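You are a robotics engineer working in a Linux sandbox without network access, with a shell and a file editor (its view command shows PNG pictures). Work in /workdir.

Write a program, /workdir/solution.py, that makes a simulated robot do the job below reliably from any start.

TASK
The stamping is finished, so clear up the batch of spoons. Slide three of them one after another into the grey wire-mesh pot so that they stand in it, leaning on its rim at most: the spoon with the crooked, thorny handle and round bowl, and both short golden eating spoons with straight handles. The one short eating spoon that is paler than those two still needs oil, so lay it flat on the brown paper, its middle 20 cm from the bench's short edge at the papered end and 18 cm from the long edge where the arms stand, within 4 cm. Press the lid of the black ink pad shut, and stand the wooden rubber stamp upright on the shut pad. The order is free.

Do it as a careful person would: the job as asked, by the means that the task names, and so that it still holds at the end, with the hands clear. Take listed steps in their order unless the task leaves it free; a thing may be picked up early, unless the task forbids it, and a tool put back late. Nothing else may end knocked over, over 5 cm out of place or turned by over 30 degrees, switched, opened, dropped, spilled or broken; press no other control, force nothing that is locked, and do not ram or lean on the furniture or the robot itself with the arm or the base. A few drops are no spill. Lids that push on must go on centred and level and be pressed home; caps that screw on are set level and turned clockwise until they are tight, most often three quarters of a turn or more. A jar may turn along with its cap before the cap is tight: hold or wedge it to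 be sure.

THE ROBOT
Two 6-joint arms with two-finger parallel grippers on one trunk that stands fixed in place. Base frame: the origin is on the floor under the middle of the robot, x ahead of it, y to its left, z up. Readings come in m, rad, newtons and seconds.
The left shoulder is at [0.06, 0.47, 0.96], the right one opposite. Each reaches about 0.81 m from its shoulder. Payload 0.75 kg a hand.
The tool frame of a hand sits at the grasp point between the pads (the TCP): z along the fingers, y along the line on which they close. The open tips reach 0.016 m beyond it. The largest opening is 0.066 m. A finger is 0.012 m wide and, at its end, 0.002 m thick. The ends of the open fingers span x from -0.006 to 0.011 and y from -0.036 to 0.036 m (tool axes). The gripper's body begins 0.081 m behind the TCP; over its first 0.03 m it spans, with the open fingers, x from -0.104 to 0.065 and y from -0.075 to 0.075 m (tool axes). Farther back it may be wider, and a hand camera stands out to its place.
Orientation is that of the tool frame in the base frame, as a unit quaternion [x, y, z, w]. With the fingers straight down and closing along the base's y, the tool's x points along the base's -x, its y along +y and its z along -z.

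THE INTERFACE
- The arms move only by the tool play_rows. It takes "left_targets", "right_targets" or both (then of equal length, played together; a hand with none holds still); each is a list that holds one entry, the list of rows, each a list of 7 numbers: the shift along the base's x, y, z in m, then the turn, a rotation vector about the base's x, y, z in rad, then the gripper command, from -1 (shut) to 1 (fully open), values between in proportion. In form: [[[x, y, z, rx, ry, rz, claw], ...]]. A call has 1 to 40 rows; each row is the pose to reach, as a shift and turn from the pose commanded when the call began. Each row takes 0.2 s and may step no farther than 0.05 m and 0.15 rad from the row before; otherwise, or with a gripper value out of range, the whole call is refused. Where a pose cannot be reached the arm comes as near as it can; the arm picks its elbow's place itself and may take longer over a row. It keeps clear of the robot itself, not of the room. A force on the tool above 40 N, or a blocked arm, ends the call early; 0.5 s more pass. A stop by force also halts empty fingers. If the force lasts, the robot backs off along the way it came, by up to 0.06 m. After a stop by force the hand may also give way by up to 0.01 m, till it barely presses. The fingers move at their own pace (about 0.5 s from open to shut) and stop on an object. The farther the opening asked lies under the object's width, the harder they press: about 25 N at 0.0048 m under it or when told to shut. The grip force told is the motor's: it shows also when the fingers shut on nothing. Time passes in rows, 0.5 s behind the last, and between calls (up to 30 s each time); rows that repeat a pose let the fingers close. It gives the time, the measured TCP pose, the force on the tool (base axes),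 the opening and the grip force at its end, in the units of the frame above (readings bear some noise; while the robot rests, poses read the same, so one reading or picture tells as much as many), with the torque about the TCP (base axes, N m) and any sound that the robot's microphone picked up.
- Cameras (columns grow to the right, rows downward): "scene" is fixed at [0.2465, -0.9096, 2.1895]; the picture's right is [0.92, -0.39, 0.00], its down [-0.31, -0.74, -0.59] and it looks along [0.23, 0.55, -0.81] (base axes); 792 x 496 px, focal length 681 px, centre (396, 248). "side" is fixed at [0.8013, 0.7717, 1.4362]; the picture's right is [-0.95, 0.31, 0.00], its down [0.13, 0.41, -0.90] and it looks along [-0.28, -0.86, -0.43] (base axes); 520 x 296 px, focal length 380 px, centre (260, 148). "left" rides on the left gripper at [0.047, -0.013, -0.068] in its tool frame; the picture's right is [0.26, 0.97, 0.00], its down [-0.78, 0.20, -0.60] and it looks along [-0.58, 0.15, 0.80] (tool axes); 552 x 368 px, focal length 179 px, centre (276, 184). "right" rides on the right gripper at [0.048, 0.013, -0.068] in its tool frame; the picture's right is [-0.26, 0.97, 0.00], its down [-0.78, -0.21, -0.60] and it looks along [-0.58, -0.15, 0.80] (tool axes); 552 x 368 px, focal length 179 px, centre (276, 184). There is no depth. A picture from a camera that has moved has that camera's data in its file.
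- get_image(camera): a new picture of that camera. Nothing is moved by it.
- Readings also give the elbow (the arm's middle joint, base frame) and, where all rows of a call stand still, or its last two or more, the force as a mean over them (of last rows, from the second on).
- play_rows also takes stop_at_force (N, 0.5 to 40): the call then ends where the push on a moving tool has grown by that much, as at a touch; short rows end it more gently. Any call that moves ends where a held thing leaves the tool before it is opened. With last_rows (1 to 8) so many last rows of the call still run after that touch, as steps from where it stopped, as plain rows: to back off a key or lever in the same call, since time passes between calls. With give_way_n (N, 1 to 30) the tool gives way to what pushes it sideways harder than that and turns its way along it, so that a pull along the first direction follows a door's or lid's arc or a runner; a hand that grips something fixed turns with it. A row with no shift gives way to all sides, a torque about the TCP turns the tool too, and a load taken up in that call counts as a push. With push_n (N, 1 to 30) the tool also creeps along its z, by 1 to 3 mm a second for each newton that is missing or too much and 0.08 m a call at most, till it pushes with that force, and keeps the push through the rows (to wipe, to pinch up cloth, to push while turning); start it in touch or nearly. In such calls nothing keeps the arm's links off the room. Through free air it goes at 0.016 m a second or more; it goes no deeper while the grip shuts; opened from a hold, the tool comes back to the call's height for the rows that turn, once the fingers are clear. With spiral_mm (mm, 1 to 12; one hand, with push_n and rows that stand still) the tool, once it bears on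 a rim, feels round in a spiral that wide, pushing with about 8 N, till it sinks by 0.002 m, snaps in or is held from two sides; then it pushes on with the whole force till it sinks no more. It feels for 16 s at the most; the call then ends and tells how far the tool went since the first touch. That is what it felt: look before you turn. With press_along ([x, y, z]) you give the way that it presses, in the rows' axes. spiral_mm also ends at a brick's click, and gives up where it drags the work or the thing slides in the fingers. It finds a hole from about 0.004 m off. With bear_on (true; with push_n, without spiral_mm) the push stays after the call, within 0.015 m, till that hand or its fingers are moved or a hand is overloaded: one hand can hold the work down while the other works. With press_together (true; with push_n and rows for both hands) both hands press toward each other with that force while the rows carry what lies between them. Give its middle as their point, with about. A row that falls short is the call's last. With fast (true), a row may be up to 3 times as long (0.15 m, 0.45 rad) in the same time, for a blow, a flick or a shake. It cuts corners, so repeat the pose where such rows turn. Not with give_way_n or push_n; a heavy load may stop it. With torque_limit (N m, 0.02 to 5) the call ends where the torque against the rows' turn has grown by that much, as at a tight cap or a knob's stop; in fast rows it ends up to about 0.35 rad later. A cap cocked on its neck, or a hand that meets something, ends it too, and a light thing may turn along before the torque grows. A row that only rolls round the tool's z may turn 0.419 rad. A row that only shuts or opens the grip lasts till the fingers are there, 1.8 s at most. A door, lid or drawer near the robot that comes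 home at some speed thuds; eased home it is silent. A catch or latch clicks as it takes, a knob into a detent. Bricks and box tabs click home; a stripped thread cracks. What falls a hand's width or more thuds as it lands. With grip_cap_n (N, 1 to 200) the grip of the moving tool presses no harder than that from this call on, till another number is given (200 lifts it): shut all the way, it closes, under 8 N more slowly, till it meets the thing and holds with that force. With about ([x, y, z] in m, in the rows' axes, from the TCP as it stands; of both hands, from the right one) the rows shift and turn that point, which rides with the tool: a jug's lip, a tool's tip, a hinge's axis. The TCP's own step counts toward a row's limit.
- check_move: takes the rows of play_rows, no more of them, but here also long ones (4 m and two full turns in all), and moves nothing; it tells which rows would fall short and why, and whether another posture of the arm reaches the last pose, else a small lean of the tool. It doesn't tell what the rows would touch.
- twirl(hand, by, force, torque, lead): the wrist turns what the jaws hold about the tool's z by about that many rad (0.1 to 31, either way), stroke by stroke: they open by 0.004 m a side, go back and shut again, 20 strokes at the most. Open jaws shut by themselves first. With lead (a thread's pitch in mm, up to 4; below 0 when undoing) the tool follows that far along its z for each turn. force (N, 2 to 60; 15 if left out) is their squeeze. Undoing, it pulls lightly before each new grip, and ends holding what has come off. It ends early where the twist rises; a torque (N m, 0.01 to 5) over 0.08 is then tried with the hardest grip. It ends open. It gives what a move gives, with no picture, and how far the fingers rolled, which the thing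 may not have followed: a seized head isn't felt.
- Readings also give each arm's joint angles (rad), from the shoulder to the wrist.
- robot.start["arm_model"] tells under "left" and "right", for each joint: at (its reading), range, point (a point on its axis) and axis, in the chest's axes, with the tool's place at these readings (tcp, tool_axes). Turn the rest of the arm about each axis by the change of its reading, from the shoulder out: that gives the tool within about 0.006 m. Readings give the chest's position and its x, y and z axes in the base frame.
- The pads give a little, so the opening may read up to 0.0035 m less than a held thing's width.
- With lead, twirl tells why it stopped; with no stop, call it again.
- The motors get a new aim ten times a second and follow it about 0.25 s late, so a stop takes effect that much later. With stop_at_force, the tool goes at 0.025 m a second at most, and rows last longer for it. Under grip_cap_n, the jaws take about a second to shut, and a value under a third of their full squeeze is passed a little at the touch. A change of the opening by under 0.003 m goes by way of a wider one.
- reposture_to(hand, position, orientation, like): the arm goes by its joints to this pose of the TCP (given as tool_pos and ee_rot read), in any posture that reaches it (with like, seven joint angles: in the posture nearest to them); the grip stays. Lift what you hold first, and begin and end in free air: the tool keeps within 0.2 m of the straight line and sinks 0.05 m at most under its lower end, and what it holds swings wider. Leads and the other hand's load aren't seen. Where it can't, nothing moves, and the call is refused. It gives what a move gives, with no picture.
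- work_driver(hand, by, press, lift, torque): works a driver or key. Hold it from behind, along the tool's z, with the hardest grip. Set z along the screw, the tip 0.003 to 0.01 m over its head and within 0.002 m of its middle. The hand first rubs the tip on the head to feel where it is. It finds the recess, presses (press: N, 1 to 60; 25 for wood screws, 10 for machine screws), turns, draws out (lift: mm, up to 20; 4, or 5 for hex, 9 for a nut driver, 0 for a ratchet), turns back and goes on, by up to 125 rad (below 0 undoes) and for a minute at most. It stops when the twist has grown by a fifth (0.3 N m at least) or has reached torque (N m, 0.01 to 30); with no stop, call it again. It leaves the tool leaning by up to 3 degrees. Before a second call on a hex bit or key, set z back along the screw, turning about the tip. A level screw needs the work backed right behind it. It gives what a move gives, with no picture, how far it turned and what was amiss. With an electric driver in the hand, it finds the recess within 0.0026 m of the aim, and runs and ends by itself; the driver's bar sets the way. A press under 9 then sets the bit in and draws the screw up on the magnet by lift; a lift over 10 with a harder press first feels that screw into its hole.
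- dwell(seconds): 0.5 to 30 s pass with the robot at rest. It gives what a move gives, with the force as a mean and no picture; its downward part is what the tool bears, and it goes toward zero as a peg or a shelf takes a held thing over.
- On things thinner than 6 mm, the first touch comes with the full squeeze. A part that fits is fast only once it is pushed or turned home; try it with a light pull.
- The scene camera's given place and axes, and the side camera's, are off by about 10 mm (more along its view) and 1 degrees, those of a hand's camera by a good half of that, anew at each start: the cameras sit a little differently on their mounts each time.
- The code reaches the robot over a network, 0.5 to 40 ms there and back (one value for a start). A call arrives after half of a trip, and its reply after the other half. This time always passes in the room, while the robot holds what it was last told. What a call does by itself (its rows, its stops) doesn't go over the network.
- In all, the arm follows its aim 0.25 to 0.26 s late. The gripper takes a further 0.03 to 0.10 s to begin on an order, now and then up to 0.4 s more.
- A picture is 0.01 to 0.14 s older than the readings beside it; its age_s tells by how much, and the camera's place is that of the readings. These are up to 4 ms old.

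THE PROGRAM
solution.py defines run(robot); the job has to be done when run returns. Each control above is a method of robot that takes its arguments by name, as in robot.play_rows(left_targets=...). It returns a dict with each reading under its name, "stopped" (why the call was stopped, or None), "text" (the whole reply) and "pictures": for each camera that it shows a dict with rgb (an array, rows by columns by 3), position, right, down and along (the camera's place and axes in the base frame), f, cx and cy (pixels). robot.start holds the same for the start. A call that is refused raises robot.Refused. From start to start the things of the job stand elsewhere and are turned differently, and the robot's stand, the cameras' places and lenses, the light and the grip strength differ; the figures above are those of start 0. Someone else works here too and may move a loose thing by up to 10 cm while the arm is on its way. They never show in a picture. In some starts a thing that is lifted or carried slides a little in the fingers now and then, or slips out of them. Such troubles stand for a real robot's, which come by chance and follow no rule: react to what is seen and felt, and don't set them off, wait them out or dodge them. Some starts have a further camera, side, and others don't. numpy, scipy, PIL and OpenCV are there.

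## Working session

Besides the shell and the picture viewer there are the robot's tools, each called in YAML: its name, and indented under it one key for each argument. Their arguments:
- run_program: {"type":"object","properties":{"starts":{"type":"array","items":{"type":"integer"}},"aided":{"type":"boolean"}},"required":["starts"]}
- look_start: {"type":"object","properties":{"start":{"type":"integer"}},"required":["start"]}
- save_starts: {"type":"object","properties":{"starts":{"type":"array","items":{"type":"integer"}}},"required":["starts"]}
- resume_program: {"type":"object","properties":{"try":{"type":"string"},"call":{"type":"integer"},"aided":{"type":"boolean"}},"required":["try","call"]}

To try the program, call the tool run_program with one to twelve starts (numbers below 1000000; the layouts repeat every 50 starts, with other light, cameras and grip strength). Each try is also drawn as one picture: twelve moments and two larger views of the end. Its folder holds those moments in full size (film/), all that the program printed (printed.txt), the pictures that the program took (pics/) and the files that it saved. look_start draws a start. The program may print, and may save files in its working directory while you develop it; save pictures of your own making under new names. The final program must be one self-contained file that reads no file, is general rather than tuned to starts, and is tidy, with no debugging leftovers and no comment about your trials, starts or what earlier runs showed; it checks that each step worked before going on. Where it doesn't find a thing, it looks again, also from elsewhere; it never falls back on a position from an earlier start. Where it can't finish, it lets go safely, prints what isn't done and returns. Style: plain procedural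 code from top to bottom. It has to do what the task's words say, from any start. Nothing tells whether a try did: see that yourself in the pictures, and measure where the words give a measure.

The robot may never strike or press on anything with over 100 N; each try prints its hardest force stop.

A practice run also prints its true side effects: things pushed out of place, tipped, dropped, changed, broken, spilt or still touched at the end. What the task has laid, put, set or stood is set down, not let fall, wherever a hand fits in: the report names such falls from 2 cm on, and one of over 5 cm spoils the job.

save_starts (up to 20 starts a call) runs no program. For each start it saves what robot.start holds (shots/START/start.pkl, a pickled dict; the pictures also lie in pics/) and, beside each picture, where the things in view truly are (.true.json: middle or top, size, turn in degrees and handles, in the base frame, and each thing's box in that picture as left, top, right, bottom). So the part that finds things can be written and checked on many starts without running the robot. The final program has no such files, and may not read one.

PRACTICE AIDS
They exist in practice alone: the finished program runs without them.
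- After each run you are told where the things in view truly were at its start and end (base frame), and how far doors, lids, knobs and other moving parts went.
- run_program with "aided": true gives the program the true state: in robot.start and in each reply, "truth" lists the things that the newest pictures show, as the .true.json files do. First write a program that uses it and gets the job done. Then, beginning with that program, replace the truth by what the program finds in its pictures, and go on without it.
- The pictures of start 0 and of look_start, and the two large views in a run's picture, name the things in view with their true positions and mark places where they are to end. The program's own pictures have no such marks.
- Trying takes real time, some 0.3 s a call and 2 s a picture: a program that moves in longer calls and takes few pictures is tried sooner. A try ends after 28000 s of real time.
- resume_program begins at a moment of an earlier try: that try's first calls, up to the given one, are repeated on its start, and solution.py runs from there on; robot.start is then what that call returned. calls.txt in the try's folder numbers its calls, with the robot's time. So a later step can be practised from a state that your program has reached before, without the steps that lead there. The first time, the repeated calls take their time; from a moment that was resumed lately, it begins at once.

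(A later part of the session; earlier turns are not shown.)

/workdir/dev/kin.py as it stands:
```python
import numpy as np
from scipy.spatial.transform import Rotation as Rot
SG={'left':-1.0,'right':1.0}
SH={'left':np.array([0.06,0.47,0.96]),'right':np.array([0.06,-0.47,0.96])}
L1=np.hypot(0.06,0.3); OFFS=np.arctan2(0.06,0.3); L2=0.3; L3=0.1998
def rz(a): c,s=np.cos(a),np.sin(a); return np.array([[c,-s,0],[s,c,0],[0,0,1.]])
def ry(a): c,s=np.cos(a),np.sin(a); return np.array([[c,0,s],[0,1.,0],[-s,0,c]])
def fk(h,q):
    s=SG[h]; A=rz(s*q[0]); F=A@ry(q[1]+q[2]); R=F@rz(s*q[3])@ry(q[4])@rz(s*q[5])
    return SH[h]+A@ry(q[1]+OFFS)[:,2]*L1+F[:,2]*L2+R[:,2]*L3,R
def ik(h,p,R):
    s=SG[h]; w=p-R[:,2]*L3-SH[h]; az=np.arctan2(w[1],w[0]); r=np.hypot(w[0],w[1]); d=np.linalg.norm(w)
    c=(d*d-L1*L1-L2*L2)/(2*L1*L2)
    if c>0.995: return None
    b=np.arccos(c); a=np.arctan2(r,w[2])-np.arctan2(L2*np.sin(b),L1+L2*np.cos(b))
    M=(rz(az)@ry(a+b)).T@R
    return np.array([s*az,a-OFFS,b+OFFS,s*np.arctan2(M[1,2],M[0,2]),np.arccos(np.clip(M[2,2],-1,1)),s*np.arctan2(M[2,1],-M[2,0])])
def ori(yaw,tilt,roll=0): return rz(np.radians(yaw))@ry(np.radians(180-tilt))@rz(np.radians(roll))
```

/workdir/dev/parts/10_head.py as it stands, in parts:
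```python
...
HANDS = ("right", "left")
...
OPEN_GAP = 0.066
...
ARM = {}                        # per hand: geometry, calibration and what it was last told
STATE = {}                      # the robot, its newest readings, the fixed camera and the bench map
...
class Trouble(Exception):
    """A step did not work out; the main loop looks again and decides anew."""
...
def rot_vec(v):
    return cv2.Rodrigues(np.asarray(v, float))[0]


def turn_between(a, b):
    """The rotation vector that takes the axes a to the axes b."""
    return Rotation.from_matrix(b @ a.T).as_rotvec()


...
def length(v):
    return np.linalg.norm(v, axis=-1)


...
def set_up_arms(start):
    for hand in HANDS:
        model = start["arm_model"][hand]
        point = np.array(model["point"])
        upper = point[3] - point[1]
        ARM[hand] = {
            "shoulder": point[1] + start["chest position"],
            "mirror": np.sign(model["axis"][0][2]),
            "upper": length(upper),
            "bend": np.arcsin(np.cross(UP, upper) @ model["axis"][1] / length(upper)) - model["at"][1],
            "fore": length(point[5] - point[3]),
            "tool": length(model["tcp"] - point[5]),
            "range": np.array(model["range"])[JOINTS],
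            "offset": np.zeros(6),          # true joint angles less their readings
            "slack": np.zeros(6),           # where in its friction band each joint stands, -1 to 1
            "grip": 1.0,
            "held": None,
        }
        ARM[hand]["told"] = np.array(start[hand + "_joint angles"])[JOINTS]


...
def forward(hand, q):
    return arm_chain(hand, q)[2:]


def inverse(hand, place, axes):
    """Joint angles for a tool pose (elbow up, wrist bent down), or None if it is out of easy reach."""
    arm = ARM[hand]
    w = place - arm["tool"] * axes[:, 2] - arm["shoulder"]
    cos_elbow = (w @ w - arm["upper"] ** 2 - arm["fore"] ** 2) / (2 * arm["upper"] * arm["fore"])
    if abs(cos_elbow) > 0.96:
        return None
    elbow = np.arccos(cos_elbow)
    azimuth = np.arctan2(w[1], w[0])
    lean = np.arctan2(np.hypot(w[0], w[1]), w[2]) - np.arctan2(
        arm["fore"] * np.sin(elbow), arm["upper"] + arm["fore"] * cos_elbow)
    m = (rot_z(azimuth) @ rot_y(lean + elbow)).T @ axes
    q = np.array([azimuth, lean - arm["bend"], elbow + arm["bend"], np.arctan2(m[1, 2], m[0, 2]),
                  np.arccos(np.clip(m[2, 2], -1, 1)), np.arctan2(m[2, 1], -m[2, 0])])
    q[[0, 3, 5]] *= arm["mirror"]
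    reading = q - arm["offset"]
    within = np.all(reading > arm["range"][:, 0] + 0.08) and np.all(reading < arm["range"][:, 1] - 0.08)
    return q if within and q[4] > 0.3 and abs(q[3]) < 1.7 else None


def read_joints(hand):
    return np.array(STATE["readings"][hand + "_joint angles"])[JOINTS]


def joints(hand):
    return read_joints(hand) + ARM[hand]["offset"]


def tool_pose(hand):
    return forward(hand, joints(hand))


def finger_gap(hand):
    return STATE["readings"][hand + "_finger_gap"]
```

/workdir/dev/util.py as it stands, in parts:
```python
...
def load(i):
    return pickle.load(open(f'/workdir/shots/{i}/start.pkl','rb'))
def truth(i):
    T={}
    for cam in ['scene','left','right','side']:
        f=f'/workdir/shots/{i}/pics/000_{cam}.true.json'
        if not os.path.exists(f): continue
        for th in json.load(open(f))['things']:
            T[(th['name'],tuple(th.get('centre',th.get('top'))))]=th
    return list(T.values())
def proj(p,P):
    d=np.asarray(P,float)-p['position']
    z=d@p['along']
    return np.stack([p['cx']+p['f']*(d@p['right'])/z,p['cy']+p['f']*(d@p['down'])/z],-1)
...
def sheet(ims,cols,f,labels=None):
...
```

```bash
cd /workdir; cat dev/parts/20_camera.py; cat dev/util.py; cat dev/t_cal.py
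```

```text
# ---------------------------------------------------------------- cameras

CELL = 0.002                    # the grid on which pictures of the bench top are compared
GRID = np.stack(np.meshgrid(np.arange(0.16, 0.96, CELL), np.arange(-0.56, 0.68, CELL), indexing="ij"), -1)


def make_view(camera, picture):
    """A picture with its camera's data; a hand's picture also keeps the arm's readings."""
    axes = np.array([picture["right"], picture["down"], picture["along"]], float).T
    view = {"camera": camera, "rgb": np.ascontiguousarray(picture["rgb"][..., :3]), "f": picture["f"],
            "centre": np.array([picture["cx"], picture["cy"]]), "place": np.array(picture["position"], float),
            "axes": Rotation.from_matrix(axes).as_matrix()}
    if camera in HANDS:
        view["joints"], view["gap"] = read_joints(camera), finger_gap(camera)
    return view


def place_view(view, correction):
    """The view with its camera where the joint offsets, or the fixed camera's shift and turn, put it."""
    if view["camera"] in HANDS:
        place, axes = forward(view["camera"], view["joints"] + correction)
        mount_place, mount_axes = ARM[view["camera"]]["mount"]
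        return dict(view, place=place + axes @ mount_place, axes=axes @ mount_axes)
    return dict(view, **shifted(STATE["scene given"], correction))


def shifted(camera, change):
    return {"place": camera["place"] + change[:3], "axes": rot_vec(change[3:]) @ camera["axes"]}


def project(view, points):
    """Pixel coordinates of points; those behind the camera land far outside the picture."""
    local = (points - view["place"]) @ view["axes"]
    depth = local[..., 2:]
    return np.where(depth > 0.005, view["centre"] + view["f"] * local[..., :2] / np.maximum(depth, 0.005), -9e3)


def back_project(view, pixels, z=BENCH_Z):
    rays = np.c_[(pixels - view["centre"]) / view["f"], np.ones(len(pixels))] @ view["axes"].T
    return view["place"] + rays * ((z - view["place"][2]) / rays[:, 2:])


def sample(image, pixels):
    """Interpolated values of an image at pixel coordinates of any shape; zero outside it."""
    flat = (pixels.reshape(-1, 2) - 0.5).astype(np.float32)
    block = np.zeros((-(-len(flat) // 1024) * 1024, 2), np.float32)
    block[:len(flat)] = flat
    values = cv2.remap(image, block.reshape(-1, 1024, 2), None, cv2.INTER_LINEAR)
    return values.reshape(len(block), -1)[:len(flat)].reshape(pixels.shape[:-1] + image.shape[2:])


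def blur(image, sigma):
    return cv2.GaussianBlur(image, (0, 0), sigma)


def grow(mask, size):
    return cv2.dilate(mask.astype(np.uint8), np.ones((size, size), np.uint8)) > 0


def plane(cells, height=0.0):
    return np.dstack([cells, np.full(cells.shape[:2], BENCH_Z + height)])


# ---------------------------------------------------------------- calibration

def finger_edges(gap):
    """The fingers' outer, end and inner edges that a hand's camera sees, as pairs of tool points."""
    edges = []
    for side in (-1, 1):
        y = side * gap / 2
        near, far = (0.0085, y, 0.0162), (-0.0012, y, 0.0162)
        three = [((0.0085, y + side * 0.0022, 0.0162), (0.0148, y + side * 0.0147, -0.0138)),
                 (far, near), ((-0.0187, y + side * 0.0047, -0.0338), far)]
        edges += [edge[::side] for edge in three]
    return np.array(edges)


def edge_normals(ends):
    along = ends[..., 1, :] - ends[..., 0, :]
    return np.stack([along[..., 1], -along[..., 0]], -1) / length(along)[..., None]


def calibrate_mount(hand, views):
    """Find where the camera sits on the hand from the outline of the open fingers."""
    place, axes = forward(hand, views[0]["joints"])
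    given = dict(views[0], place=axes.T @ (views[0]["place"] - place), axes=axes.T @ views[0]["axes"])
    grey = np.max([view["rgb"].mean(2) for view in views], 0).astype(np.float32)
    edges = finger_edges(views[0]["gap"])
    which = np.repeat(np.arange(6), [14, 3, 14] * 2)
    share = np.concatenate([np.linspace(0.15, 0.85, n) for n in [14, 3, 14] * 2])[:, None]
    points = edges[which, 0] * (1 - share) + edges[which, 1] * share

    outward = edge_normals(project(given, edges))[which]
    shifts = np.array(list(itertools.product(np.arange(-0.018, 0.019, 0.0015), repeat=3)))
    pixels = project(given, points - shifts[:, None])
    soft = np.clip(blur(grey, 1.5), 40, 100)
    contrast = (sample(soft, pixels + 3 * outward) - sample(soft, pixels - 3 * outward)).mean(1)
    change = np.r_[shifts[contrast.argmax()], 0, 0, 0]

    for reach in (6, 3):
        camera = dict(given, **shifted(given, change))
        outward = edge_normals(project(camera, edges))[which][:, None]
        across = project(camera, points)[:, None] + np.arange(-reach, reach, 0.25)[:, None] * outward
        step = sample(grey, across + 0.75 * outward) - sample(grey, across - 0.75 * outward)
        found = across[np.arange(len(points)), step.argmax(1)]

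        def misses(x):
            ends = project(dict(given, **shifted(given, x)), edges)
            return ((found - ends[which, 0]) * edge_normals(ends)[which]).sum(1, keepdims=True)

        change = robust_fit(misses, change, 0, np.repeat([0.01, 0.007], 3), (4, 2, 1, 1, 0.6, 0.6))
    if np.median(abs(misses(change))) > 1:
        raise Trouble("the fingers of the %s hand were not found in its pictures" % hand)
    mount = shifted(given, change)
    ARM[hand]["mount"] = mount["place"], mount["axes"]


def finger_mask(view):
    """Where in a hand's picture its own fingers are."""
    mount_place, mount_axes = ARM[view["camera"]]["mount"]
    ends = project(dict(view, place=mount_place, axes=mount_axes), finger_edges(view["gap"]))
    wedges = np.zeros(view["rgb"].shape[:2], np.uint8)
    for side, three in zip((-1, 1), (ends[:3], ends[3:])):
        outer, _, inner = three[:, ::side]
        corners = [outer[0] + 12 * (outer[1] - outer[0]), outer[0], inner[1], inner[1] + 12 * (inner[0] - inner[1])]
        cv2.fillPoly(wedges, [np.int32(corners)], 1)
    below = np.arange(len(wedges))[:, None] > ends[..., 1].min() + 25
    dark = view["rgb"].max(2) < 90
    return grow(wedges, 7) | grow(dark & below & grow(wedges, 91), 5)


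def bench_texture(view):
    """The fine pattern of the bench top on the grid, and how far each cell can be trusted."""
    points = plane(GRID)
    pixels = project(view, points)
    height = view["place"][2] - BENCH_Z
    grey = np.log(view["rgb"].astype(np.float32).mean(2) + 8)
    grey = blur(grey, np.clip(0.4 * CELL * view["f"] / height, 0.3, 1.5))
    usable = ~grow(view["rgb"].max(2) < 65, 5)
    if view["camera"] in HANDS:
        usable &= ~finger_mask(view)
    distance = length(points - view["place"])
    seen = ((sample(usable.astype(np.float32), pixels) > 0.99) & (distance < 2.6 * height)).astype(np.float32)
    flat = sample(grey, pixels) * seen
    fine, coarse = (blur(flat, s) / (blur(seen, s) + 1e-4) for s in (0.8, 4))
    footprint = distance ** 2 / height / view["f"]
    return np.tanh((fine - coarse) / 0.04) * seen, seen / (1 + (footprint / 0.003) ** 2).astype(np.float32)


def match_patches(texture, reference, reach, half, stride):
    """Pairs of places on the grid at which two textures show the same patch of bench."""
    (pattern, trust), (other, other_trust) = texture, reference
    size = 2 * half + 1
    shared = cv2.blur(((trust > 0) & grow(other_trust > 0, reach)).astype(np.float32), (size, size)) > 0.9
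    padded = np.pad(other, reach + half)
    here, there = [], []
    for i, j in np.argwhere(shared[half:-half:stride, half:-half:stride]) * stride + half:
        patch = pattern[i - half:i + half + 1, j - half:j + half + 1]
        fit = cv2.matchTemplate(padded[i:i + size + 2 * reach, j:j + size + 2 * reach], patch, cv2.TM_CCOEFF_NORMED)
        a, b = np.unravel_index(fit.argmax(), fit.shape)
        if fit[a, b] > 0.45 and 0 < min(a, b) and max(a, b) < 2 * reach:
            lines = fit[a - 1:a + 2, b], fit[a, b - 1:b + 2]
            part = [(v[0] - v[2]) / min(2 * (v[0] - 2 * v[1] + v[2]), -1e-6) for v in lines]
            here.append(GRID[i, j])
            there.append(GRID[i, j] + (np.array([a, b]) + part - reach) * CELL)
    lift = np.full((len(here), 1), BENCH_Z)
    return np.c_[np.reshape(here, (-1, 2)), lift], np.c_[np.reshape(there, (-1, 2)), lift]


def consistent(here, there):
    """Those pairs of places that agree on one mapping of the bench's plane."""
    if len(here) >= 12:
        agree = cv2.findHomography(here[:, :2], there[:, :2], cv2.RANSAC, 0.003, maxIters=5000)[1]
        if agree is not None and agree.sum() >= 12:
            return here[agree.ravel() > 0], there[agree.ravel() > 0]
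    return here[:0], there[:0]


def calibrate_arms(scene, hand_views):
    """Find the joint offsets of both arms and the fixed camera's true pose, and map the bench top."""
    STATE["scene given"] = {"place": scene["place"], "axes": scene["axes"]}
    views = [scene] + hand_views
    block = {"scene": slice(0, 6), "right": slice(6, 12), "left": slice(12, 18)}
    spread = np.r_[[0.012] * 3, [0.015] * 3, [0.01, 0.015, 0.02, 0.03, 0.04, 0.05] * 2]
    fix = np.zeros(18)

    def placed(x):
        return [place_view(view, x[block[view["camera"]]]) for view in views]

    def misses(x):
        now = placed(x)
        return np.vstack([back_project(now[i], a) - back_project(now[j], b) for i, a, j, b in links])[:, :2]

    for reach, half, stride, scales in ((40, 14, 12, (0.05, 0.02, 0.01, 0.005, 0.003)),
                                        (6, 12, 12, (0.005, 0.003, 0.002)), (3, 10, 10, (0.002, 0.0015, 0.0015))):
        now = placed(fix)
        textures = [bench_texture(view) for view in now]
        links = []
        for j, i in itertools.combinations(range(len(views)), 2):
            here, there = consistent(*match_patches(textures[i], textures[j], reach, half, stride))
            links.append((i, project(now[i], here), j, project(now[j], there)))
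        fix = robust_fit(misses, fix, 0, spread, scales)
    for hand in HANDS:
        if sum(len(a) for i, a, _, _ in links if views[i]["camera"] == hand) < 100:
            raise Trouble("the %s hand could not be calibrated on the bench top" % hand)
        ARM[hand]["offset"] = ARM[hand]["usual offset"] = fix[block[hand]]
    STATE["scene fix"] = fix[block["scene"]]
    views = placed(fix)
    patterns, trusts = np.array([bench_texture(view) for view in views]).transpose(1, 0, 2, 3)
    STATE["map"] = (patterns * trusts).sum(0) / (trusts.sum(0) + 0.2), trusts.sum(0)
    return views


def register(view):
    """Line a hand's picture up with the bench map, which also trims that arm's offsets where it now is."""
    arm = ARM[view["camera"]]
    view = place_view(view, arm["offset"])
    here, there = consistent(*match_patches(bench_texture(view), STATE["map"], 4, 9, 6))
    if len(here) >= 25:
        pixels = project(view, here)
        arm["offset"] = robust_fit(lambda x: (back_project(place_view(view, x), pixels) - there)[:, :2],
                                   arm["offset"], arm["usual offset"], np.full(6, 0.002), (0.003, 0.002, 0.0015))
    return place_view(view, arm["offset"])


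import json,pickle,os
import numpy as np, cv2
from PIL import Image
np.set_printoptions(precision=4,suppress=True,linewidth=160)
def load(i):
    return pickle.load(open(f'/workdir/shots/{i}/start.pkl','rb'))
def truth(i):
    T={}
    for cam in ['scene','left','right','side']:
        f=f'/workdir/shots/{i}/pics/000_{cam}.true.json'
        if not os.path.exists(f): continue
        for th in json.load(open(f))['things']:
            T[(th['name'],tuple(th.get('centre',th.get('top'))))]=th
    return list(T.values())
def proj(p,P):
    d=np.asarray(P,float)-p['position']
    z=d@p['along']
    return np.stack([p['cx']+p['f']*(d@p['right'])/z,p['cy']+p['f']*(d@p['down'])/z],-1)
def rect(p,z=0.88,x0=0.22,x1=0.82,y0=-0.45,y1=0.55,res=0.001):
    xs=np.arange(x1,x0,-res); ys=np.arange(y1,y0,-res)
    X,Y=np.meshgrid(xs,ys,indexing='ij')
    uv=proj(p,np.stack([X,Y,X*0+z],-1)).astype(np.float32)
    return cv2.remap(p['rgb'],uv[...,0]-0.5,uv[...,1]-0.5,cv2.INTER_CUBIC)
def save(a,f): Image.fromarray(np.ascontiguousarray(a)).save(f)
def sheet(ims,cols,f,labels=None):
    h=max(a.shape[0] for a in ims); w=max(a.shape[1] for a in ims)
    rows=(len(ims)+cols-1)//cols
    S=np.zeros((rows*h,cols*w,3),np.uint8)
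    for k,a in enumerate(ims):
        if a.ndim==2: a=np.dstack([a]*3)
        a=np.ascontiguousarray(a.astype(np.uint8)).copy()
        if labels is not None:
            cv2.putText(a,str(labels[k]),(4,16),0,0.55,(0,0,0),3); cv2.putText(a,str(labels[k]),(4,16),0,0.55,(255,255,0),1)
        S[k//cols*h:k//cols*h+a.shape[0],k%cols*w:k%cols*w+a.shape[1]]=a
    save(S,f)
from util import *
import sol as S, time
from scipy.spatial.transform import Rotation as Rot
D=pickle.load(open('hand_gt.pkl','rb'))
for s in(0,3,8,13):
    st,LOG,MOV=pickle.load(open(f'../runs/005_start{s}/log.pkl','rb'))
    S.STATE['readings']=st; S.set_up_arms(st)
    V={}
    for h in S.HANDS:
        V[h]=[]
        for p,t,r,n,_ in D[(s,h)]:
            if n<90: continue
            S.STATE['readings']=r; V[h].append((S.make_view(h,p),t))
    t0=time.time()
    for h in S.HANDS: S.calibrate_mount(h,[v for v,_ in V[h][:4]])
    t1=time.time()
    views=S.calibrate_arms(S.make_view('scene',st['pictures']['scene']),[v for h in S.HANDS for v,_ in V[h][:4]])
    print(s,'time',round(t1-t0,1),round(time.time()-t1,1),S.STATE['scene fix'])
    for h in S.HANDS:
        for mode in(0,1):
            E=[]; t0=time.time()
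            for v,t in V[h][4:]:
                w=S.register(v) if mode else S.place_view(v,S.ARM[h]['usual offset'])
                E.append(np.r_[(w['place']-t['position'])*1000,np.degrees(Rot.from_matrix(w['axes']@np.array([t['right'],t['down'],t['along']])).as_rotvec())])
            print(' ',h,mode,np.degrees(S.ARM[h]['usual offset']).round(1),'mean',np.mean(E,0).round(1),'sd',np.std(E,0).round(1),round((time.time()-t0)/len(E),2))
sheet([(S.STATE['map'][0]*127+128)[::-1,::-1],np.where(S.finger_mask(V['left'][0][0])[...,None],V['left'][0][0]['rgb']//2+np.uint8([100,0,0]),V['left'][0][0]['rgb'])],2,'/tmp/a.png')
print(S.ARM['left'])
```

View /workdir/start0/pics/000_scene.png

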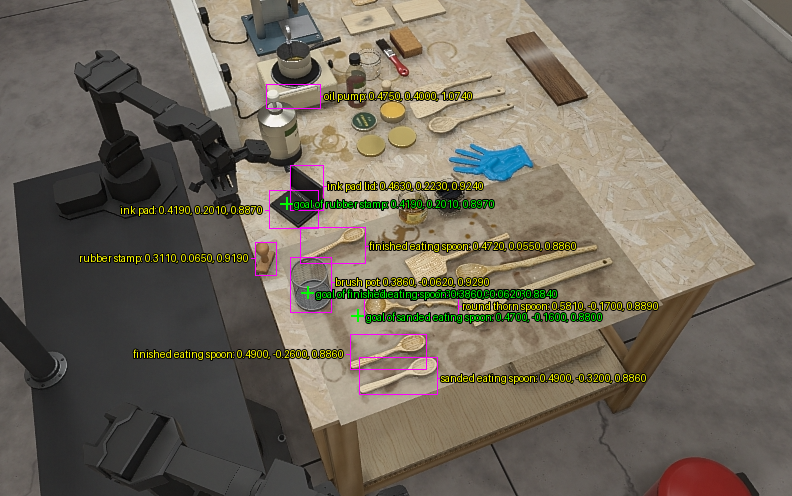

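```bash
cd /workdir/dev; cat show_truth.py; cat gthand.py; cat gtmap.py | head -80; python -c "
from util import *
for t in truth(0): print(t)
"
```

```text
import json,pickle,sys,os
import numpy as np
for i in range(50):
    T={}
    for cam in ['scene','left','right','side']:
        f=f'shots/{i}/pics/000_{cam}.true.json'
        if not os.path.exists(f): continue
        for th in json.load(open(f))['things']:
            T[(th['name'],tuple(th.get('centre',th.get('top'))))]=th
    t=list(T.values())
    s=pickle.load(open(f'shots/{i}/start.pkl','rb'))
    out=[]
    for th in sorted(t,key=lambda a:a['name']):
        n=th['name']
        if n=='brush pot' and 'top' in th: continue
        if n.startswith('oil'): continue
        c=th.get('centre',th.get('top'))
        nm=''.join(w[0] for w in n.split())
        if n=='ink pad lid': out.append(f"lid{th['now']:.0f}"); continue
        out.append(f"{nm}({c[0]:.2f},{c[1]:.2f},{th.get('yaw') or 0:.0f})" + (f"T{th['tilt']}" if th.get('tilt') else ''))
    print(i,' '.join(out), [th['top'][2] for th in t if th['name'].startswith('paper')], 'S' if 'side' in s['pictures'] else '')
from gtmap import *
from kin import *
ref,refok,SP,OFF=pickle.load(open('/workdir/dev/gt.pkl','rb'))
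def warp2(p,off):
    P=np.stack([GX,GY,GX*0+0.88],-1)+off
    z=(P-p['position'])@p['along']
    uv=proj(p,P).astype(np.float32)-0.5
    im=cv2.remap(cv2.GaussianBlur(p['rgb'],(0,0),0.6),uv[...,0],uv[...,1],cv2.INTER_CUBIC)
    dark=cv2.dilate((p['rgb'].max(2)<75).astype(np.uint8),np.ones((5,5)))
    ok=(cv2.remap(1-dark,uv[...,0],uv[...,1],cv2.INTER_NEAREST)>0)&(z>0.02)&(np.linalg.norm(P-p['position'],axis=-1)<0.5)
    return im,ok
def feat2(im,ok):
    g=np.log(im.astype(np.float32).mean(2)+8); w=ok.astype(np.float32)
    b=lambda s:cv2.GaussianBlur(g*w,(0,0),s)/(cv2.GaussianBlur(w,(0,0),s)+1e-4)
    return np.tanh((b(0.8)-b(4))/0.04)*w
R0=(ref*refok).astype(np.float32)
def match2(p,off,S,H,thr):
    im,ok=warp2(p,off); f=feat2(im,ok); A=[];B=[]; Rp=np.pad(R0,S+H)
    for i in range(H,len(xs)-H,8):
        for j in range(H,len(ys)-H,8):
            if ok[i-H:i+H+1,j-H:j+H+1].mean()<0.9: continue
            c=cv2.matchTemplate(Rp[i:i+2*(H+S)+1,j:j+2*(H+S)+1],f[i-H:i+H+1,j-H:j+H+1],cv2.TM_CCORR)/(f[i-H:i+H+1,j-H:j+H+1]**2).sum()
            a,b=np.unravel_index(c.argmax(),c.shape)
            if c[a,b]<thr or min(a,b)==0 or max(a,b)==2*S: continue
            da=0.5*(c[a-1,b]-c[a+1,b])/(c[a-1,b]-2*c[a,b]+c[a+1,b]); db=0.5*(c[a,b-1]-c[a,b+1])/(c[a,b-1]-2*c[a,b]+c[a,b+1])
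            B.append([xs[i],ys[j],0.88]); A.append([xs[i]+(a+da-S)*RES,ys[j]+(b+db-S)*RES,0.88])
    return np.array(A)+off,proj(p,np.array(B)+off)
def truepose(p,off):
    for S,H in((25,14),(12,12),(4,10),(2,10)):
        A,uv=match2(p,off,S,H,0.25); p,e=fit(p,A,uv)
    return p,e
if __name__=='__main__':
  out={}
  for s in (0,3,8,13):
    st,LOG,MOV=pickle.load(open(f'../runs/005_start{s}/log.pkl','rb'))
    for c,p,r in LOG[:-1]:
        try: q,e=truepose(p,OFF[s])
        except Exception as ex: print('fail'); continue
        M=lambda p:np.array([p['right'],p['down'],p['along']]).T
        Rt=Rot.from_quat(r[c+'_ee_rot']).as_matrix()
        dr=Rot.from_matrix(M(q)@M(p).T).as_rotvec(); dp=q['position']-p['position']
        out.setdefault((s,c),[]).append((p,q,r,(e<0.001).sum(),len(e)))
        if s in(0,): print(s,c,(e<0.001).sum(),len(e),'base',np.round(dp*1000,1),np.degrees(dr).round(1),'tool',np.round(Rt.T@dp*1000,1),np.degrees(Rt.T@dr).round(1),np.round(r[c+'_joint angles'],1)[[0,1,3,4,5,6]])
  pickle.dump(out,open('hand_gt.pkl','wb'))
"""dev only: true scene camera poses by aligning all starts to a common bench map"""
from util import *
from scipy.spatial.transform import Rotation as Rot
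from scipy.optimize import least_squares
RES=0.002; X0,X1,Y0,Y1=0.27,1.10,-0.40,0.55
xs=np.arange(X0,X1,RES); ys=np.arange(Y0,Y1,RES)
GX,GY=np.meshgrid(xs,ys,indexing='ij')
def offset(T):
    t=[a for a in T if a['name'].startswith('paper')][0]['top']
    return np.array([t[0]-0.73,t[1]+0.12,0])
def moved(p,d):
    R=Rot.from_rotvec(d[3:]); q=dict(p)
    q['position']=p['position']+d[:3]
    for k in('right','down','along'): q[k]=R.apply(p[k])
    return q
def warp(p,off):
    uv=proj(p,np.stack([GX,GY,GX*0+0.88],-1)+off).astype(np.float32)-0.5
    im=cv2.remap(p['rgb'],uv[...,0],uv[...,1],cv2.INTER_CUBIC)
    h,w=p['rgb'].shape[:2]
    ok=(uv[...,0]>1)&(uv[...,0]<w-2)&(uv[...,1]>1)&(uv[...,1]<h-2)
    return im,ok
def feat(im):
    g=np.log(im.astype(np.float32).mean(2)+8)
    d=cv2.GaussianBlur(g,(0,0),0.8)-cv2.GaussianBlur(g,(0,0),4)
    return np.tanh(d/0.04)
def backproj(p,uv,z=0.88):
    r=p['along']+((uv[:,0]-p['cx'])/p['f'])[:,None]*p['right']+((uv[:,1]-p['cy'])/p['f'])[:,None]*p['down']
    return p['position']+r*((z-p['position'][2])/r[:,2])[:,None]
def match(p,off,ref,refok,S,H=14):
    im,ok=warp(p,off); f=feat(im); A=[];B=[]
    for i in range(H+S,len(xs)-H-S,12):
        for j in range(H+S,len(ys)-H-S,12):
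            if not ok[i-H-S:i+H+S+1,j-H-S:j+H+S+1].all() or refok[i-H:i+H+1,j-H:j+H+1].mean()<0.95: continue
            c=cv2.matchTemplate(f[i-H-S:i+H+S+1,j-H-S:j+H+S+1],ref[i-H:i+H+1,j-H:j+H+1],cv2.TM_CCOEFF_NORMED)
            a,b=np.unravel_index(c.argmax(),c.shape)
            if c[a,b]<0.5 or min(a,b)==0 or max(a,b)==2*S: continue
            da=0.5*(c[a-1,b]-c[a+1,b])/(c[a-1,b]-2*c[a,b]+c[a+1,b]); db=0.5*(c[a,b-1]-c[a,b+1])/(c[a,b-1]-2*c[a,b]+c[a,b+1])
            A.append([xs[i],ys[j],0.88]); B.append([xs[i]+(a+da-S)*RES,ys[j]+(b+db-S)*RES,0.88])
    return np.array(A)+off,proj(p,np.array(B)+off)
def fit(p,A,uv):
    d=np.zeros(6)
    for sc in (0.01,0.003,0.001):
        d=least_squares(lambda d:np.r_[(backproj(moved(p,d),uv)-A)[:,:2].ravel(),d*0.001],d,loss='cauchy',f_scale=sc).x
    e=np.linalg.norm((backproj(moved(p,d),uv)-A),axis=1)
    return moved(p,d),e
if __name__=='__main__':
    P0=[load(i)['pictures']['scene'] for i in range(50)]; OFF=[offset(truth(i)) for i in range(50)]
    P=[dict(p) for p in P0]
    im,ok=warp(P[6],OFF[6]); ref=feat(im); refok=ok&(GX>0.3)&(GY>-0.36)
    for it,S in enumerate((30,6,3,3)):
        for i in range(50):
            A,uv=match(P[i],OFF[i],ref,refok,S); P[i],e=fit(P[i],A,uv)
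            if it==3: print(i,len(e),(e<0.0015).sum(),np.round((P[i]['position']-P0[i]['position'])*1000),np.degrees(np.arccos(min(1,P[i]['along']@P0[i]['along']))).round(2))
        # gauge: homography that best takes the aligned frame to the nominal frames on average
        pts=np.array([[x,y,0.88] for x in(0.35,0.55,0.75) for y in(-0.3,0,0.3)])
        tgt=np.mean([backproj(P0[i],proj(P[i],pts+OFF[i]))-OFF[i] for i in range(50)],0)
        print('gauge',(tgt-pts)[:,:2].ravel()*1000)
        for i in range(50): P[i],_=fit(P[i],tgt+OFF[i],proj(P[i],pts+OFF[i]))
        W=[warp(P[i],OFF[i]) for i in range(50)]
        F=np.array([np.where(ok,feat(im),np.nan) for im,ok in W]); ref=np.nan_to_num(np.nanmean(F,0)).astype(np.float32)
        sd=cv2.GaussianBlur(np.nan_to_num(np.nanstd(F,0)),(0,0),2)
        refok=(np.isfinite(F).sum(0)>8)&(GX>0.3)&(GY>-0.36)
        if it>0: refok&=sd<0.55
    rgb=np.nanmedian(np.array([np.where(ok[...,None],im,np.nan) for im,ok in W],dtype=np.float32),0)
    pickle.dump((ref,refok,[{k:v for k,v in p.items() if k!='rgb'} for p in P],OFF),open('gt.pkl','wb'))
    sheet([np.nan_to_num(rgb)[::-1,::-1],((ref*127+128)*refok)[::-1,::-1]],2,'/tmp/a.png')
{'name': 'round thorn spoon', 'centre': [0.581, -0.17, 0.889], 'size': [0.209, 0.054, 0.018], 'yaw': 162.0, 'tilt': 0, 'foot_top_z': [0.88, 0.898], 'box': [199, 170, 271, 181]}
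{'name': 'brush pot', 'top': [0.386, -0.062, 0.884], 'size': [0.055, 0.055], 'yaw': -34.0}
{'name': 'finished eating spoon', 'centre': [0.472, 0.055, 0.886], 'size': [0.172, 0.04, 0.012], 'yaw': 10.0, 'tilt': 0, 'foot_top_z': [0.88, 0.893], 'box': [269, 203, 329, 225]}
{'name': 'finished eating spoon', 'centre': [0.49, -0.26, 0.886], 'size': [0.172, 0.04, 0.012], 'yaw': 0.0, 'tilt': 0, 'foot_top_z': [0.88, 0.893], 'box': [229, 154, 281, 165]}
{'name': 'sanded eating spoon', 'centre': [0.49, -0.32, 0.886], 'size': [0.172, 0.04, 0.012], 'yaw': 0.0, 'tilt': 0, 'foot_top_z': [0.88, 0.892], 'box': [224, 147, 275, 157]}
{'name': 'papered oiling area', 'top': [0.73, -0.12, 0.88], 'size': [0.42, 0.72], 'yaw': 90.0}
{'name': 'ink pad lid', 'centre': [0.463, 0.223, 0.924], 'moves': 'turns', 'axis': [-0.44, 0.9, 0.0], 'pivot': [0.452, 0.217, 0.889], 'now': 100.5, 'shut_open': [0.0, 180.0], 'box': [315, 217, 362, 268]}
{'name': 'rubber stamp', 'centre': [0.311, 0.065, 0.919], 'size': [0.06, 0.032, 0.078], 'yaw': 55.0, 'tilt': 0, 'foot_top_z': [0.88, 0.958], 'box': [353, 179, 368, 213]}
{'name': 'ink pad', 'centre': [0.419, 0.201, 0.887], 'size': [0.106, 0.068, 0.014], 'yaw': -64.0, 'tilt': 0, 'foot_top_z': [0.88, 0.894], 'box': [338, 228, 377, 267]}
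{'name': 'brush pot', 'centre': [0.386, -0.062, 0.929], 'size': [0.08, 0.08, 0.098], 'yaw': -34.0, 'tilt': 0, 'foot_top_z': [0.88, 0.978], 'box': [297, 149, 329, 194]}
{'name': 'oil pump', 'centre': [0.475, 0.4, 1.074], 'handles': [[0.45, 0.4, 1.086]], 'moves': 'slides', 'axis': [0.0, 0.0, -1.0], 'now': -0.0, 'shut_open': [0.0, 0.013], 'box': [339, 223, 422, 261]}
```

```bash
cd /workdir/dev; cat > parts/30_move.py <<'EOF'
# ---------------------------------------------------------------- moving

FRICTION = np.array([0.0035, 0.019, 0.013, 0.004, 0.006, 0.0035])    # how far each joint trails its command


def steps_between(hand, a, b, shift, turn):
    """Joint angles from a (left out) to b, in steps that move the tool by shift and turn at most."""
    for count in itertools.count(1):
        path = np.linspace(a, b, count + 1)
        poses = [forward(hand, q) for q in path]
        if all(length(q[0] - p[0]) <= shift and np.trace(p[1].T @ q[1]) >= 1 + 2 * np.cos(turn)
               for p, q in zip(poses, poses[1:])):
            return list(path[1:])


def send(hand, commands):
    """Play joint commands as rows of tool poses."""
    arm = ARM[hand]
    commands = [q for a, b in zip([arm["told"]] + commands, commands) for q in steps_between(hand, a, b, 0.049, 0.135)]
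    while commands:
        place, axes = forward(hand, arm["told"])
        rows = []
        while commands and len(rows) < 40 and (not rows or length(rows[-1][3:6]) < 1.3):
            arm["told"] = commands.pop(0)
            goal, goal_axes = forward(hand, arm["told"])
            rows.append([float(v) for v in (*(goal - place), *turn_between(axes, goal_axes), arm["grip"])])
        reply = STATE["readings"] = STATE["robot"].play_rows(**{hand + "_targets": [rows]})
        if reply["stopped"]:
            arm["told"], arm["slack"] = read_joints(hand) + arm["sag"], np.zeros(6)
            raise Trouble("the %s arm was stopped: %s" % (hand, reply["stopped"]))


def follow(hand, path, touching=False):
    """Move through true joint angles, leading each joint by its friction and its sag."""
    arm = ARM[hand]
    commands = []
    for before, q in zip([joints(hand)] + path, path):
        arm["slack"] = np.clip(arm["slack"] + (q - before) / 0.002, -1, 1)
        commands.append(q - arm["offset"] + arm["sag"] + arm["slack"] * FRICTION)
    send(hand, commands)
    if not touching:
        arm["sag"] = arm["told"] - read_joints(hand) - arm["slack"] * FRICTION


def line_path(hand, start, goal, step):
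    """Joint angles along the straight line between two tool poses, or None if it leaves the reach."""
    turn = turn_between(start[1], goal[1])
    count = int(max(length(goal[0] - start[0]), 0.25 * length(turn)) / step) + 1
    path = [inverse(hand, start[0] + share * (goal[0] - start[0]), rot_vec(share * turn) @ start[1], 0.0)
            for share in np.arange(1, count + 1) / count]
    return None if any(q is None for q in path) else path


def glide(hand, place, axes, step=0.015, touching=False):
    """Move the tool along a straight line, by step a row."""
    path = line_path(hand, tool_pose(hand), (place, axes), step)
    if path is None:
        raise Trouble("the %s arm cannot reach its goal" % hand)
    follow(hand, path, touching)


def set_gap(hand, gap):
    ARM[hand]["grip"] = 2 * gap / OPEN_GAP - 1
    send(hand, [ARM[hand]["told"]] * 2)


def travel(hand, goal, gap=None):
    """Go to the joint angles goal through free air, over an arch that is high enough."""
    start = joints(hand)
    obstacles = np.vstack([thing_spheres(), arm_spheres(other_hand(hand), joints(other_hand(hand)), OPEN_GAP)])
    widest = max(finger_gap(hand), gap or 0)
    options = []
    for rise in np.arange(0, 0.61, 0.1):
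        lift = np.array([0, rise, 0, 0, 0, 0])
        for corners in ([start, (start + goal) / 2 - lift, goal], [start, start - lift, goal - lift, goal]):
            path = [q for a, b in zip(corners, corners[1:]) if a is not b
                    for q in steps_between(hand, a, b, 0.04, 0.125)]
            room = min(travel_room(hand, q, widest, obstacles) for q in path)
            options.append((room, path))
        enough = min(0.03, *(travel_room(hand, q, widest, obstacles) - 0.002 for q in (start, goal)))
        if max(room for room, _ in options) >= enough:
            break
    room, path = max(options, key=lambda option: min(option[0], enough))
    if room < min(enough, 0.004):
        raise Trouble("no free way was found for the %s arm" % hand)
    if gap is not None:
        ARM[hand]["grip"] = 2 * gap / OPEN_GAP - 1
    follow(hand, path)


EOF
python - <<'EOF'
import re
s=open('parts/10_head.py').read()
s=s.replace('''def inverse(hand, place, axes):
    """Joint angles for a tool pose (elbow up, wrist bent down), or None if it is out of easy reach."""''','''def inverse(hand, place, axes, spare=1.0):
    """Joint angles for a tool pose (elbow up, wrist bent down), or None if no spare reach is left."""''')
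s=s.replace("if abs(cos_elbow) > 0.96:","if abs(cos_elbow) > 0.98 - 0.03 * spare:")
s=s.replace('''    reading = q - arm["offset"]
    within = np.all(reading > arm["range"][:, 0] + 0.08) and np.all(reading < arm["range"][:, 1] - 0.08)
    return q if within and q[4] > 0.3 and abs(q[3]) < 1.7 else None''','''    reading = q - arm["offset"]
    to_limit = min((reading - arm["range"][:, 0]).min(), (arm["range"][:, 1] - reading).min())
    return q if min(to_limit, q[4] - 0.2, 1.9 - abs(q[3])) > 0.04 + 0.1 * spare else None''')
s=s.replace('''            "slack": np.zeros(6),           # where in its friction band each joint stands, -1 to 1
''','''            "slack": np.zeros(6),           # where in its friction band each joint stands, -1 to 1
            "sag": np.zeros(6),             # the middle of that band: commands less readings
''')
s=s.replace('''def read_joints(hand):''','''def other_hand(hand):
    return HANDS[1 - HANDS.index(hand)]


def read_joints(hand):''')
s=s.replace("from scipy.spatial.transform import Rotation","from scipy.spatial.distance import cdist\nfrom scipy.spatial.transform import Rotation")
open('parts/10_head.py','w').write(s)
EOF
python - <<'EOF'
from util import *
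st=load(0)
print(st['arm_model']['right']['range'])
for i in range(50):
    T=truth(i)
    out=[]
    for t in T:
        if 'spoon' in t['name']: out.append('%s(%.2f,%.2f,%.0f%s)'%(t['name'][0],t['centre'][0],t['centre'][1],t['yaw'],'' if not t['tilt'] else ' T%d'%t['tilt']))
        if t['name']=='brush pot' and 'centre' in t: out.append('P(%.2f,%.2f)'%tuple(t['centre'][:2]))
    if i<25: print(i,*sorted(out))
EOF
ls ../runs/005_start0 ../runs/008_start0; cat closeup.py
```

```text
[[-3.05433, 3.05433], [-1.81514, 1.22173], [0.0, 0.0], [0.03491, 3.10669], [-3.05433, 3.05433], [-1.8326, 2.19911], [-3.05433, 3.05433]]
0 P(0.39,-0.06) f(0.47,0.06,10) f(0.49,-0.26,0) r(0.58,-0.17,162) s(0.49,-0.32,0)
1 P(0.43,-0.04) f(0.49,-0.26,0) f(0.49,0.07,14) r(0.58,-0.17,162) s(0.49,-0.32,0)
2 P(0.40,-0.04) f(0.49,-0.26,0) f(0.53,0.08,-116 T1) r(0.58,-0.17,162) s(0.49,-0.32,0)
3 P(0.47,0.07) f(0.49,-0.16,0) f(0.49,0.16,0) r(0.58,-0.07,162) s(0.49,-0.22,0)
4 P(0.41,-0.08) f(0.49,-0.26,0) f(0.52,0.05,171) r(0.58,-0.17,162) s(0.50,-0.32,1 T1)
5 P(0.39,-0.11) f(0.49,-0.26,0) f(0.49,0.06,0) r(0.58,-0.17,162) s(0.49,-0.32,0)
6 P(0.46,-0.02) f(0.54,-0.21,0) f(0.54,0.11,0) r(0.63,-0.12,162) s(0.54,-0.27,0)
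7 P(0.44,-0.04) f(0.54,-0.21,0) f(0.55,0.07,6) r(0.63,-0.12,162) s(0.54,-0.27,0)
8 P(0.41,-0.02) f(0.54,-0.26,0) f(0.58,0.10,-160 T1) r(0.63,-0.17,162) s(0.54,-0.32,0)
9 P(0.36,0.09) f(0.41,-0.04,-175) f(0.43,0.24,150 T1) r(0.57,0.03,89) s(0.47,-0.18,-3 T1)
10 P(0.38,-0.03) f(0.49,-0.26,0) f(0.51,0.09,-178) r(0.58,-0.17,162) s(0.49,-0.32,0)
11 P(0.46,-0.04) f(0.54,-0.26,0) f(0.56,0.07,-1) r(0.63,-0.17,162) s(0.54,-0.32,0)
12 P(0.39,-0.05) f(0.49,-0.21,0) f(0.51,0.09,-1) r(0.58,-0.12,162) s(0.49,-0.27,0)
13 P(0.44,0.02) f(0.49,-0.21,0) f(0.49,0.11,0) r(0.58,-0.12,162) s(0.49,-0.27,0)
14 P(0.45,0.01) f(0.49,-0.21,0) f(0.49,0.11,0) r(0.58,-0.12,162) s(0.54,-0.28,176)
15 P(0.37,-0.02) f(0.47,0.13,-133) f(0.49,-0.16,0) r(0.58,-0.07,162) s(0.49,-0.22,0)
16 P(0.41,-0.07) f(0.49,-0.26,0) f(0.49,0.06,0) r(0.58,-0.17,162) s(0.49,-0.32,0)
17 P(0.44,0.00) f(0.49,-0.21,0) f(0.49,0.12,-176) r(0.58,-0.12,162) s(0.49,-0.27,0)
18 P(0.47,-0.07) f(0.49,-0.31,0) f(0.52,0.04,180) r(0.58,-0.22,162) s(0.49,-0.37,0)
19 P(0.48,0.01) f(0.54,-0.21,0) f(0.54,0.12,162) r(0.63,-0.12,162) s(0.54,-0.27,0)
20 P(0.48,0.05) f(0.49,-0.16,0) f(0.49,0.16,0) r(0.58,-0.07,162) s(0.49,-0.22,0)
21 P(0.41,0.01) f(0.49,-0.21,0) f(0.53,0.14,156 T1) r(0.58,-0.12,162) s(0.47,-0.28,-8)
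22 P(0.40,-0.01) f(0.49,-0.21,0) f(0.49,0.13,-7 T1) r(0.58,-0.12,162) s(0.49,-0.27,0)
23 P(0.37,0.02) f(0.49,-0.21,0) f(0.49,0.11,0) r(0.58,-0.12,162) s(0.49,-0.27,0)
24 P(0.38,-0.12) f(0.49,-0.26,0) f(0.52,0.06,-118) r(0.58,-0.17,162) s(0.51,-0.33,172)
../runs/005_start0:
calls.txt
film
film.png
log.pkl
pics
printed.txt
solution.py

../runs/008_start0:
calls.txt
film
film.png
pics
printed.txt
solution.py
from gthand import *
L=pickle.load(open('../runs/004_start0/log.pkl','rb')); L=[(c,r['pictures'][c],s) for c,r,s in L if c!='scene']
out={}
for k in(0,1,2,3,6,11,12,13,14,15):
    q,e=truepose(L[k][1],OFF[0]); out[k]=q; print(k,(e<0.001).sum(),len(e),q['position'])
pickle.dump(out,open('close.pkl','wb'))
```

```bash
cd /workdir/dev; cat > /tmp/v.py <<'EOF'
import sys; sys.path.insert(0,'/workdir/dev')
from util import *
C=pickle.load(open('/workdir/dev/close.pkl','rb'))
def loc(p,c,yaw,z,hx=0.11,hy=0.035,res=0.0002):
    X,Y=np.meshgrid(np.arange(-hx,hx,res),np.arange(hy,-hy,-res))
    a=np.radians(yaw)
    P=np.stack([c[0]+X*np.cos(a)-Y*np.sin(a),c[1]+X*np.sin(a)+Y*np.cos(a),X*0+z],-1)
    uv=proj(p,P).astype(np.float32)-0.5
    im=cv2.remap(p['rgb'],uv[...,0],uv[...,1],cv2.INTER_CUBIC)
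    for x in np.arange(-0.1,0.101,0.02): im[::4,int((x+hx)/res)]=(0,0,255)
    for y in np.arange(-0.02,0.021,0.02): im[int((hy-y)/res),::4]=(0,0,255)
    return im
for k,p in C.items(): print(k,p['position'],p['along'])
def near(c): return sorted(C,key=lambda k:np.linalg.norm(C[k]['position'][:2]-c))
ims=[];lab=[]
for c,yaw in(((0.581,-0.17),162),((0.49,-0.26),0)):
    for k in near(c)[:2]: ims.append(loc(C[k],c,yaw,0.887)); lab.append(str(k)+str(C[k]['position'].round(2)))
sheet(ims,1,'/tmp/a.png',lab)
EOF
python /tmp/v.py
```

```text
0 [ 0.347  -0.2917  1.1798] [ 0.5755 -0.1303 -0.8074]
1 [ 0.4474 -0.25    1.1217] [ 0.3602 -0.115  -0.9258]
2 [ 0.4347 -0.2487  1.0119] [ 0.5384 -0.1328 -0.8322]
3 [ 0.4291 -0.2493  0.9813] [ 0.5771 -0.1238 -0.8073]
6 [ 0.463  -0.1325  1.0355] [ 0.7344 -0.3728 -0.5672]
11 [0.3427 0.1377 1.2175] [ 0.5747  0.15   -0.8046]
12 [0.3548 0.1685 1.1002] [ 0.5004 -0.2686 -0.823 ]
13 [0.2578 0.0838 1.0725] [ 0.5766 -0.1895 -0.7947]
14 [0.377  0.1596 1.079 ] [ 0.4345  0.4174 -0.7982]
15 [0.3685 0.2228 1.2019] [ 0.5367 -0.269  -0.7996]
```

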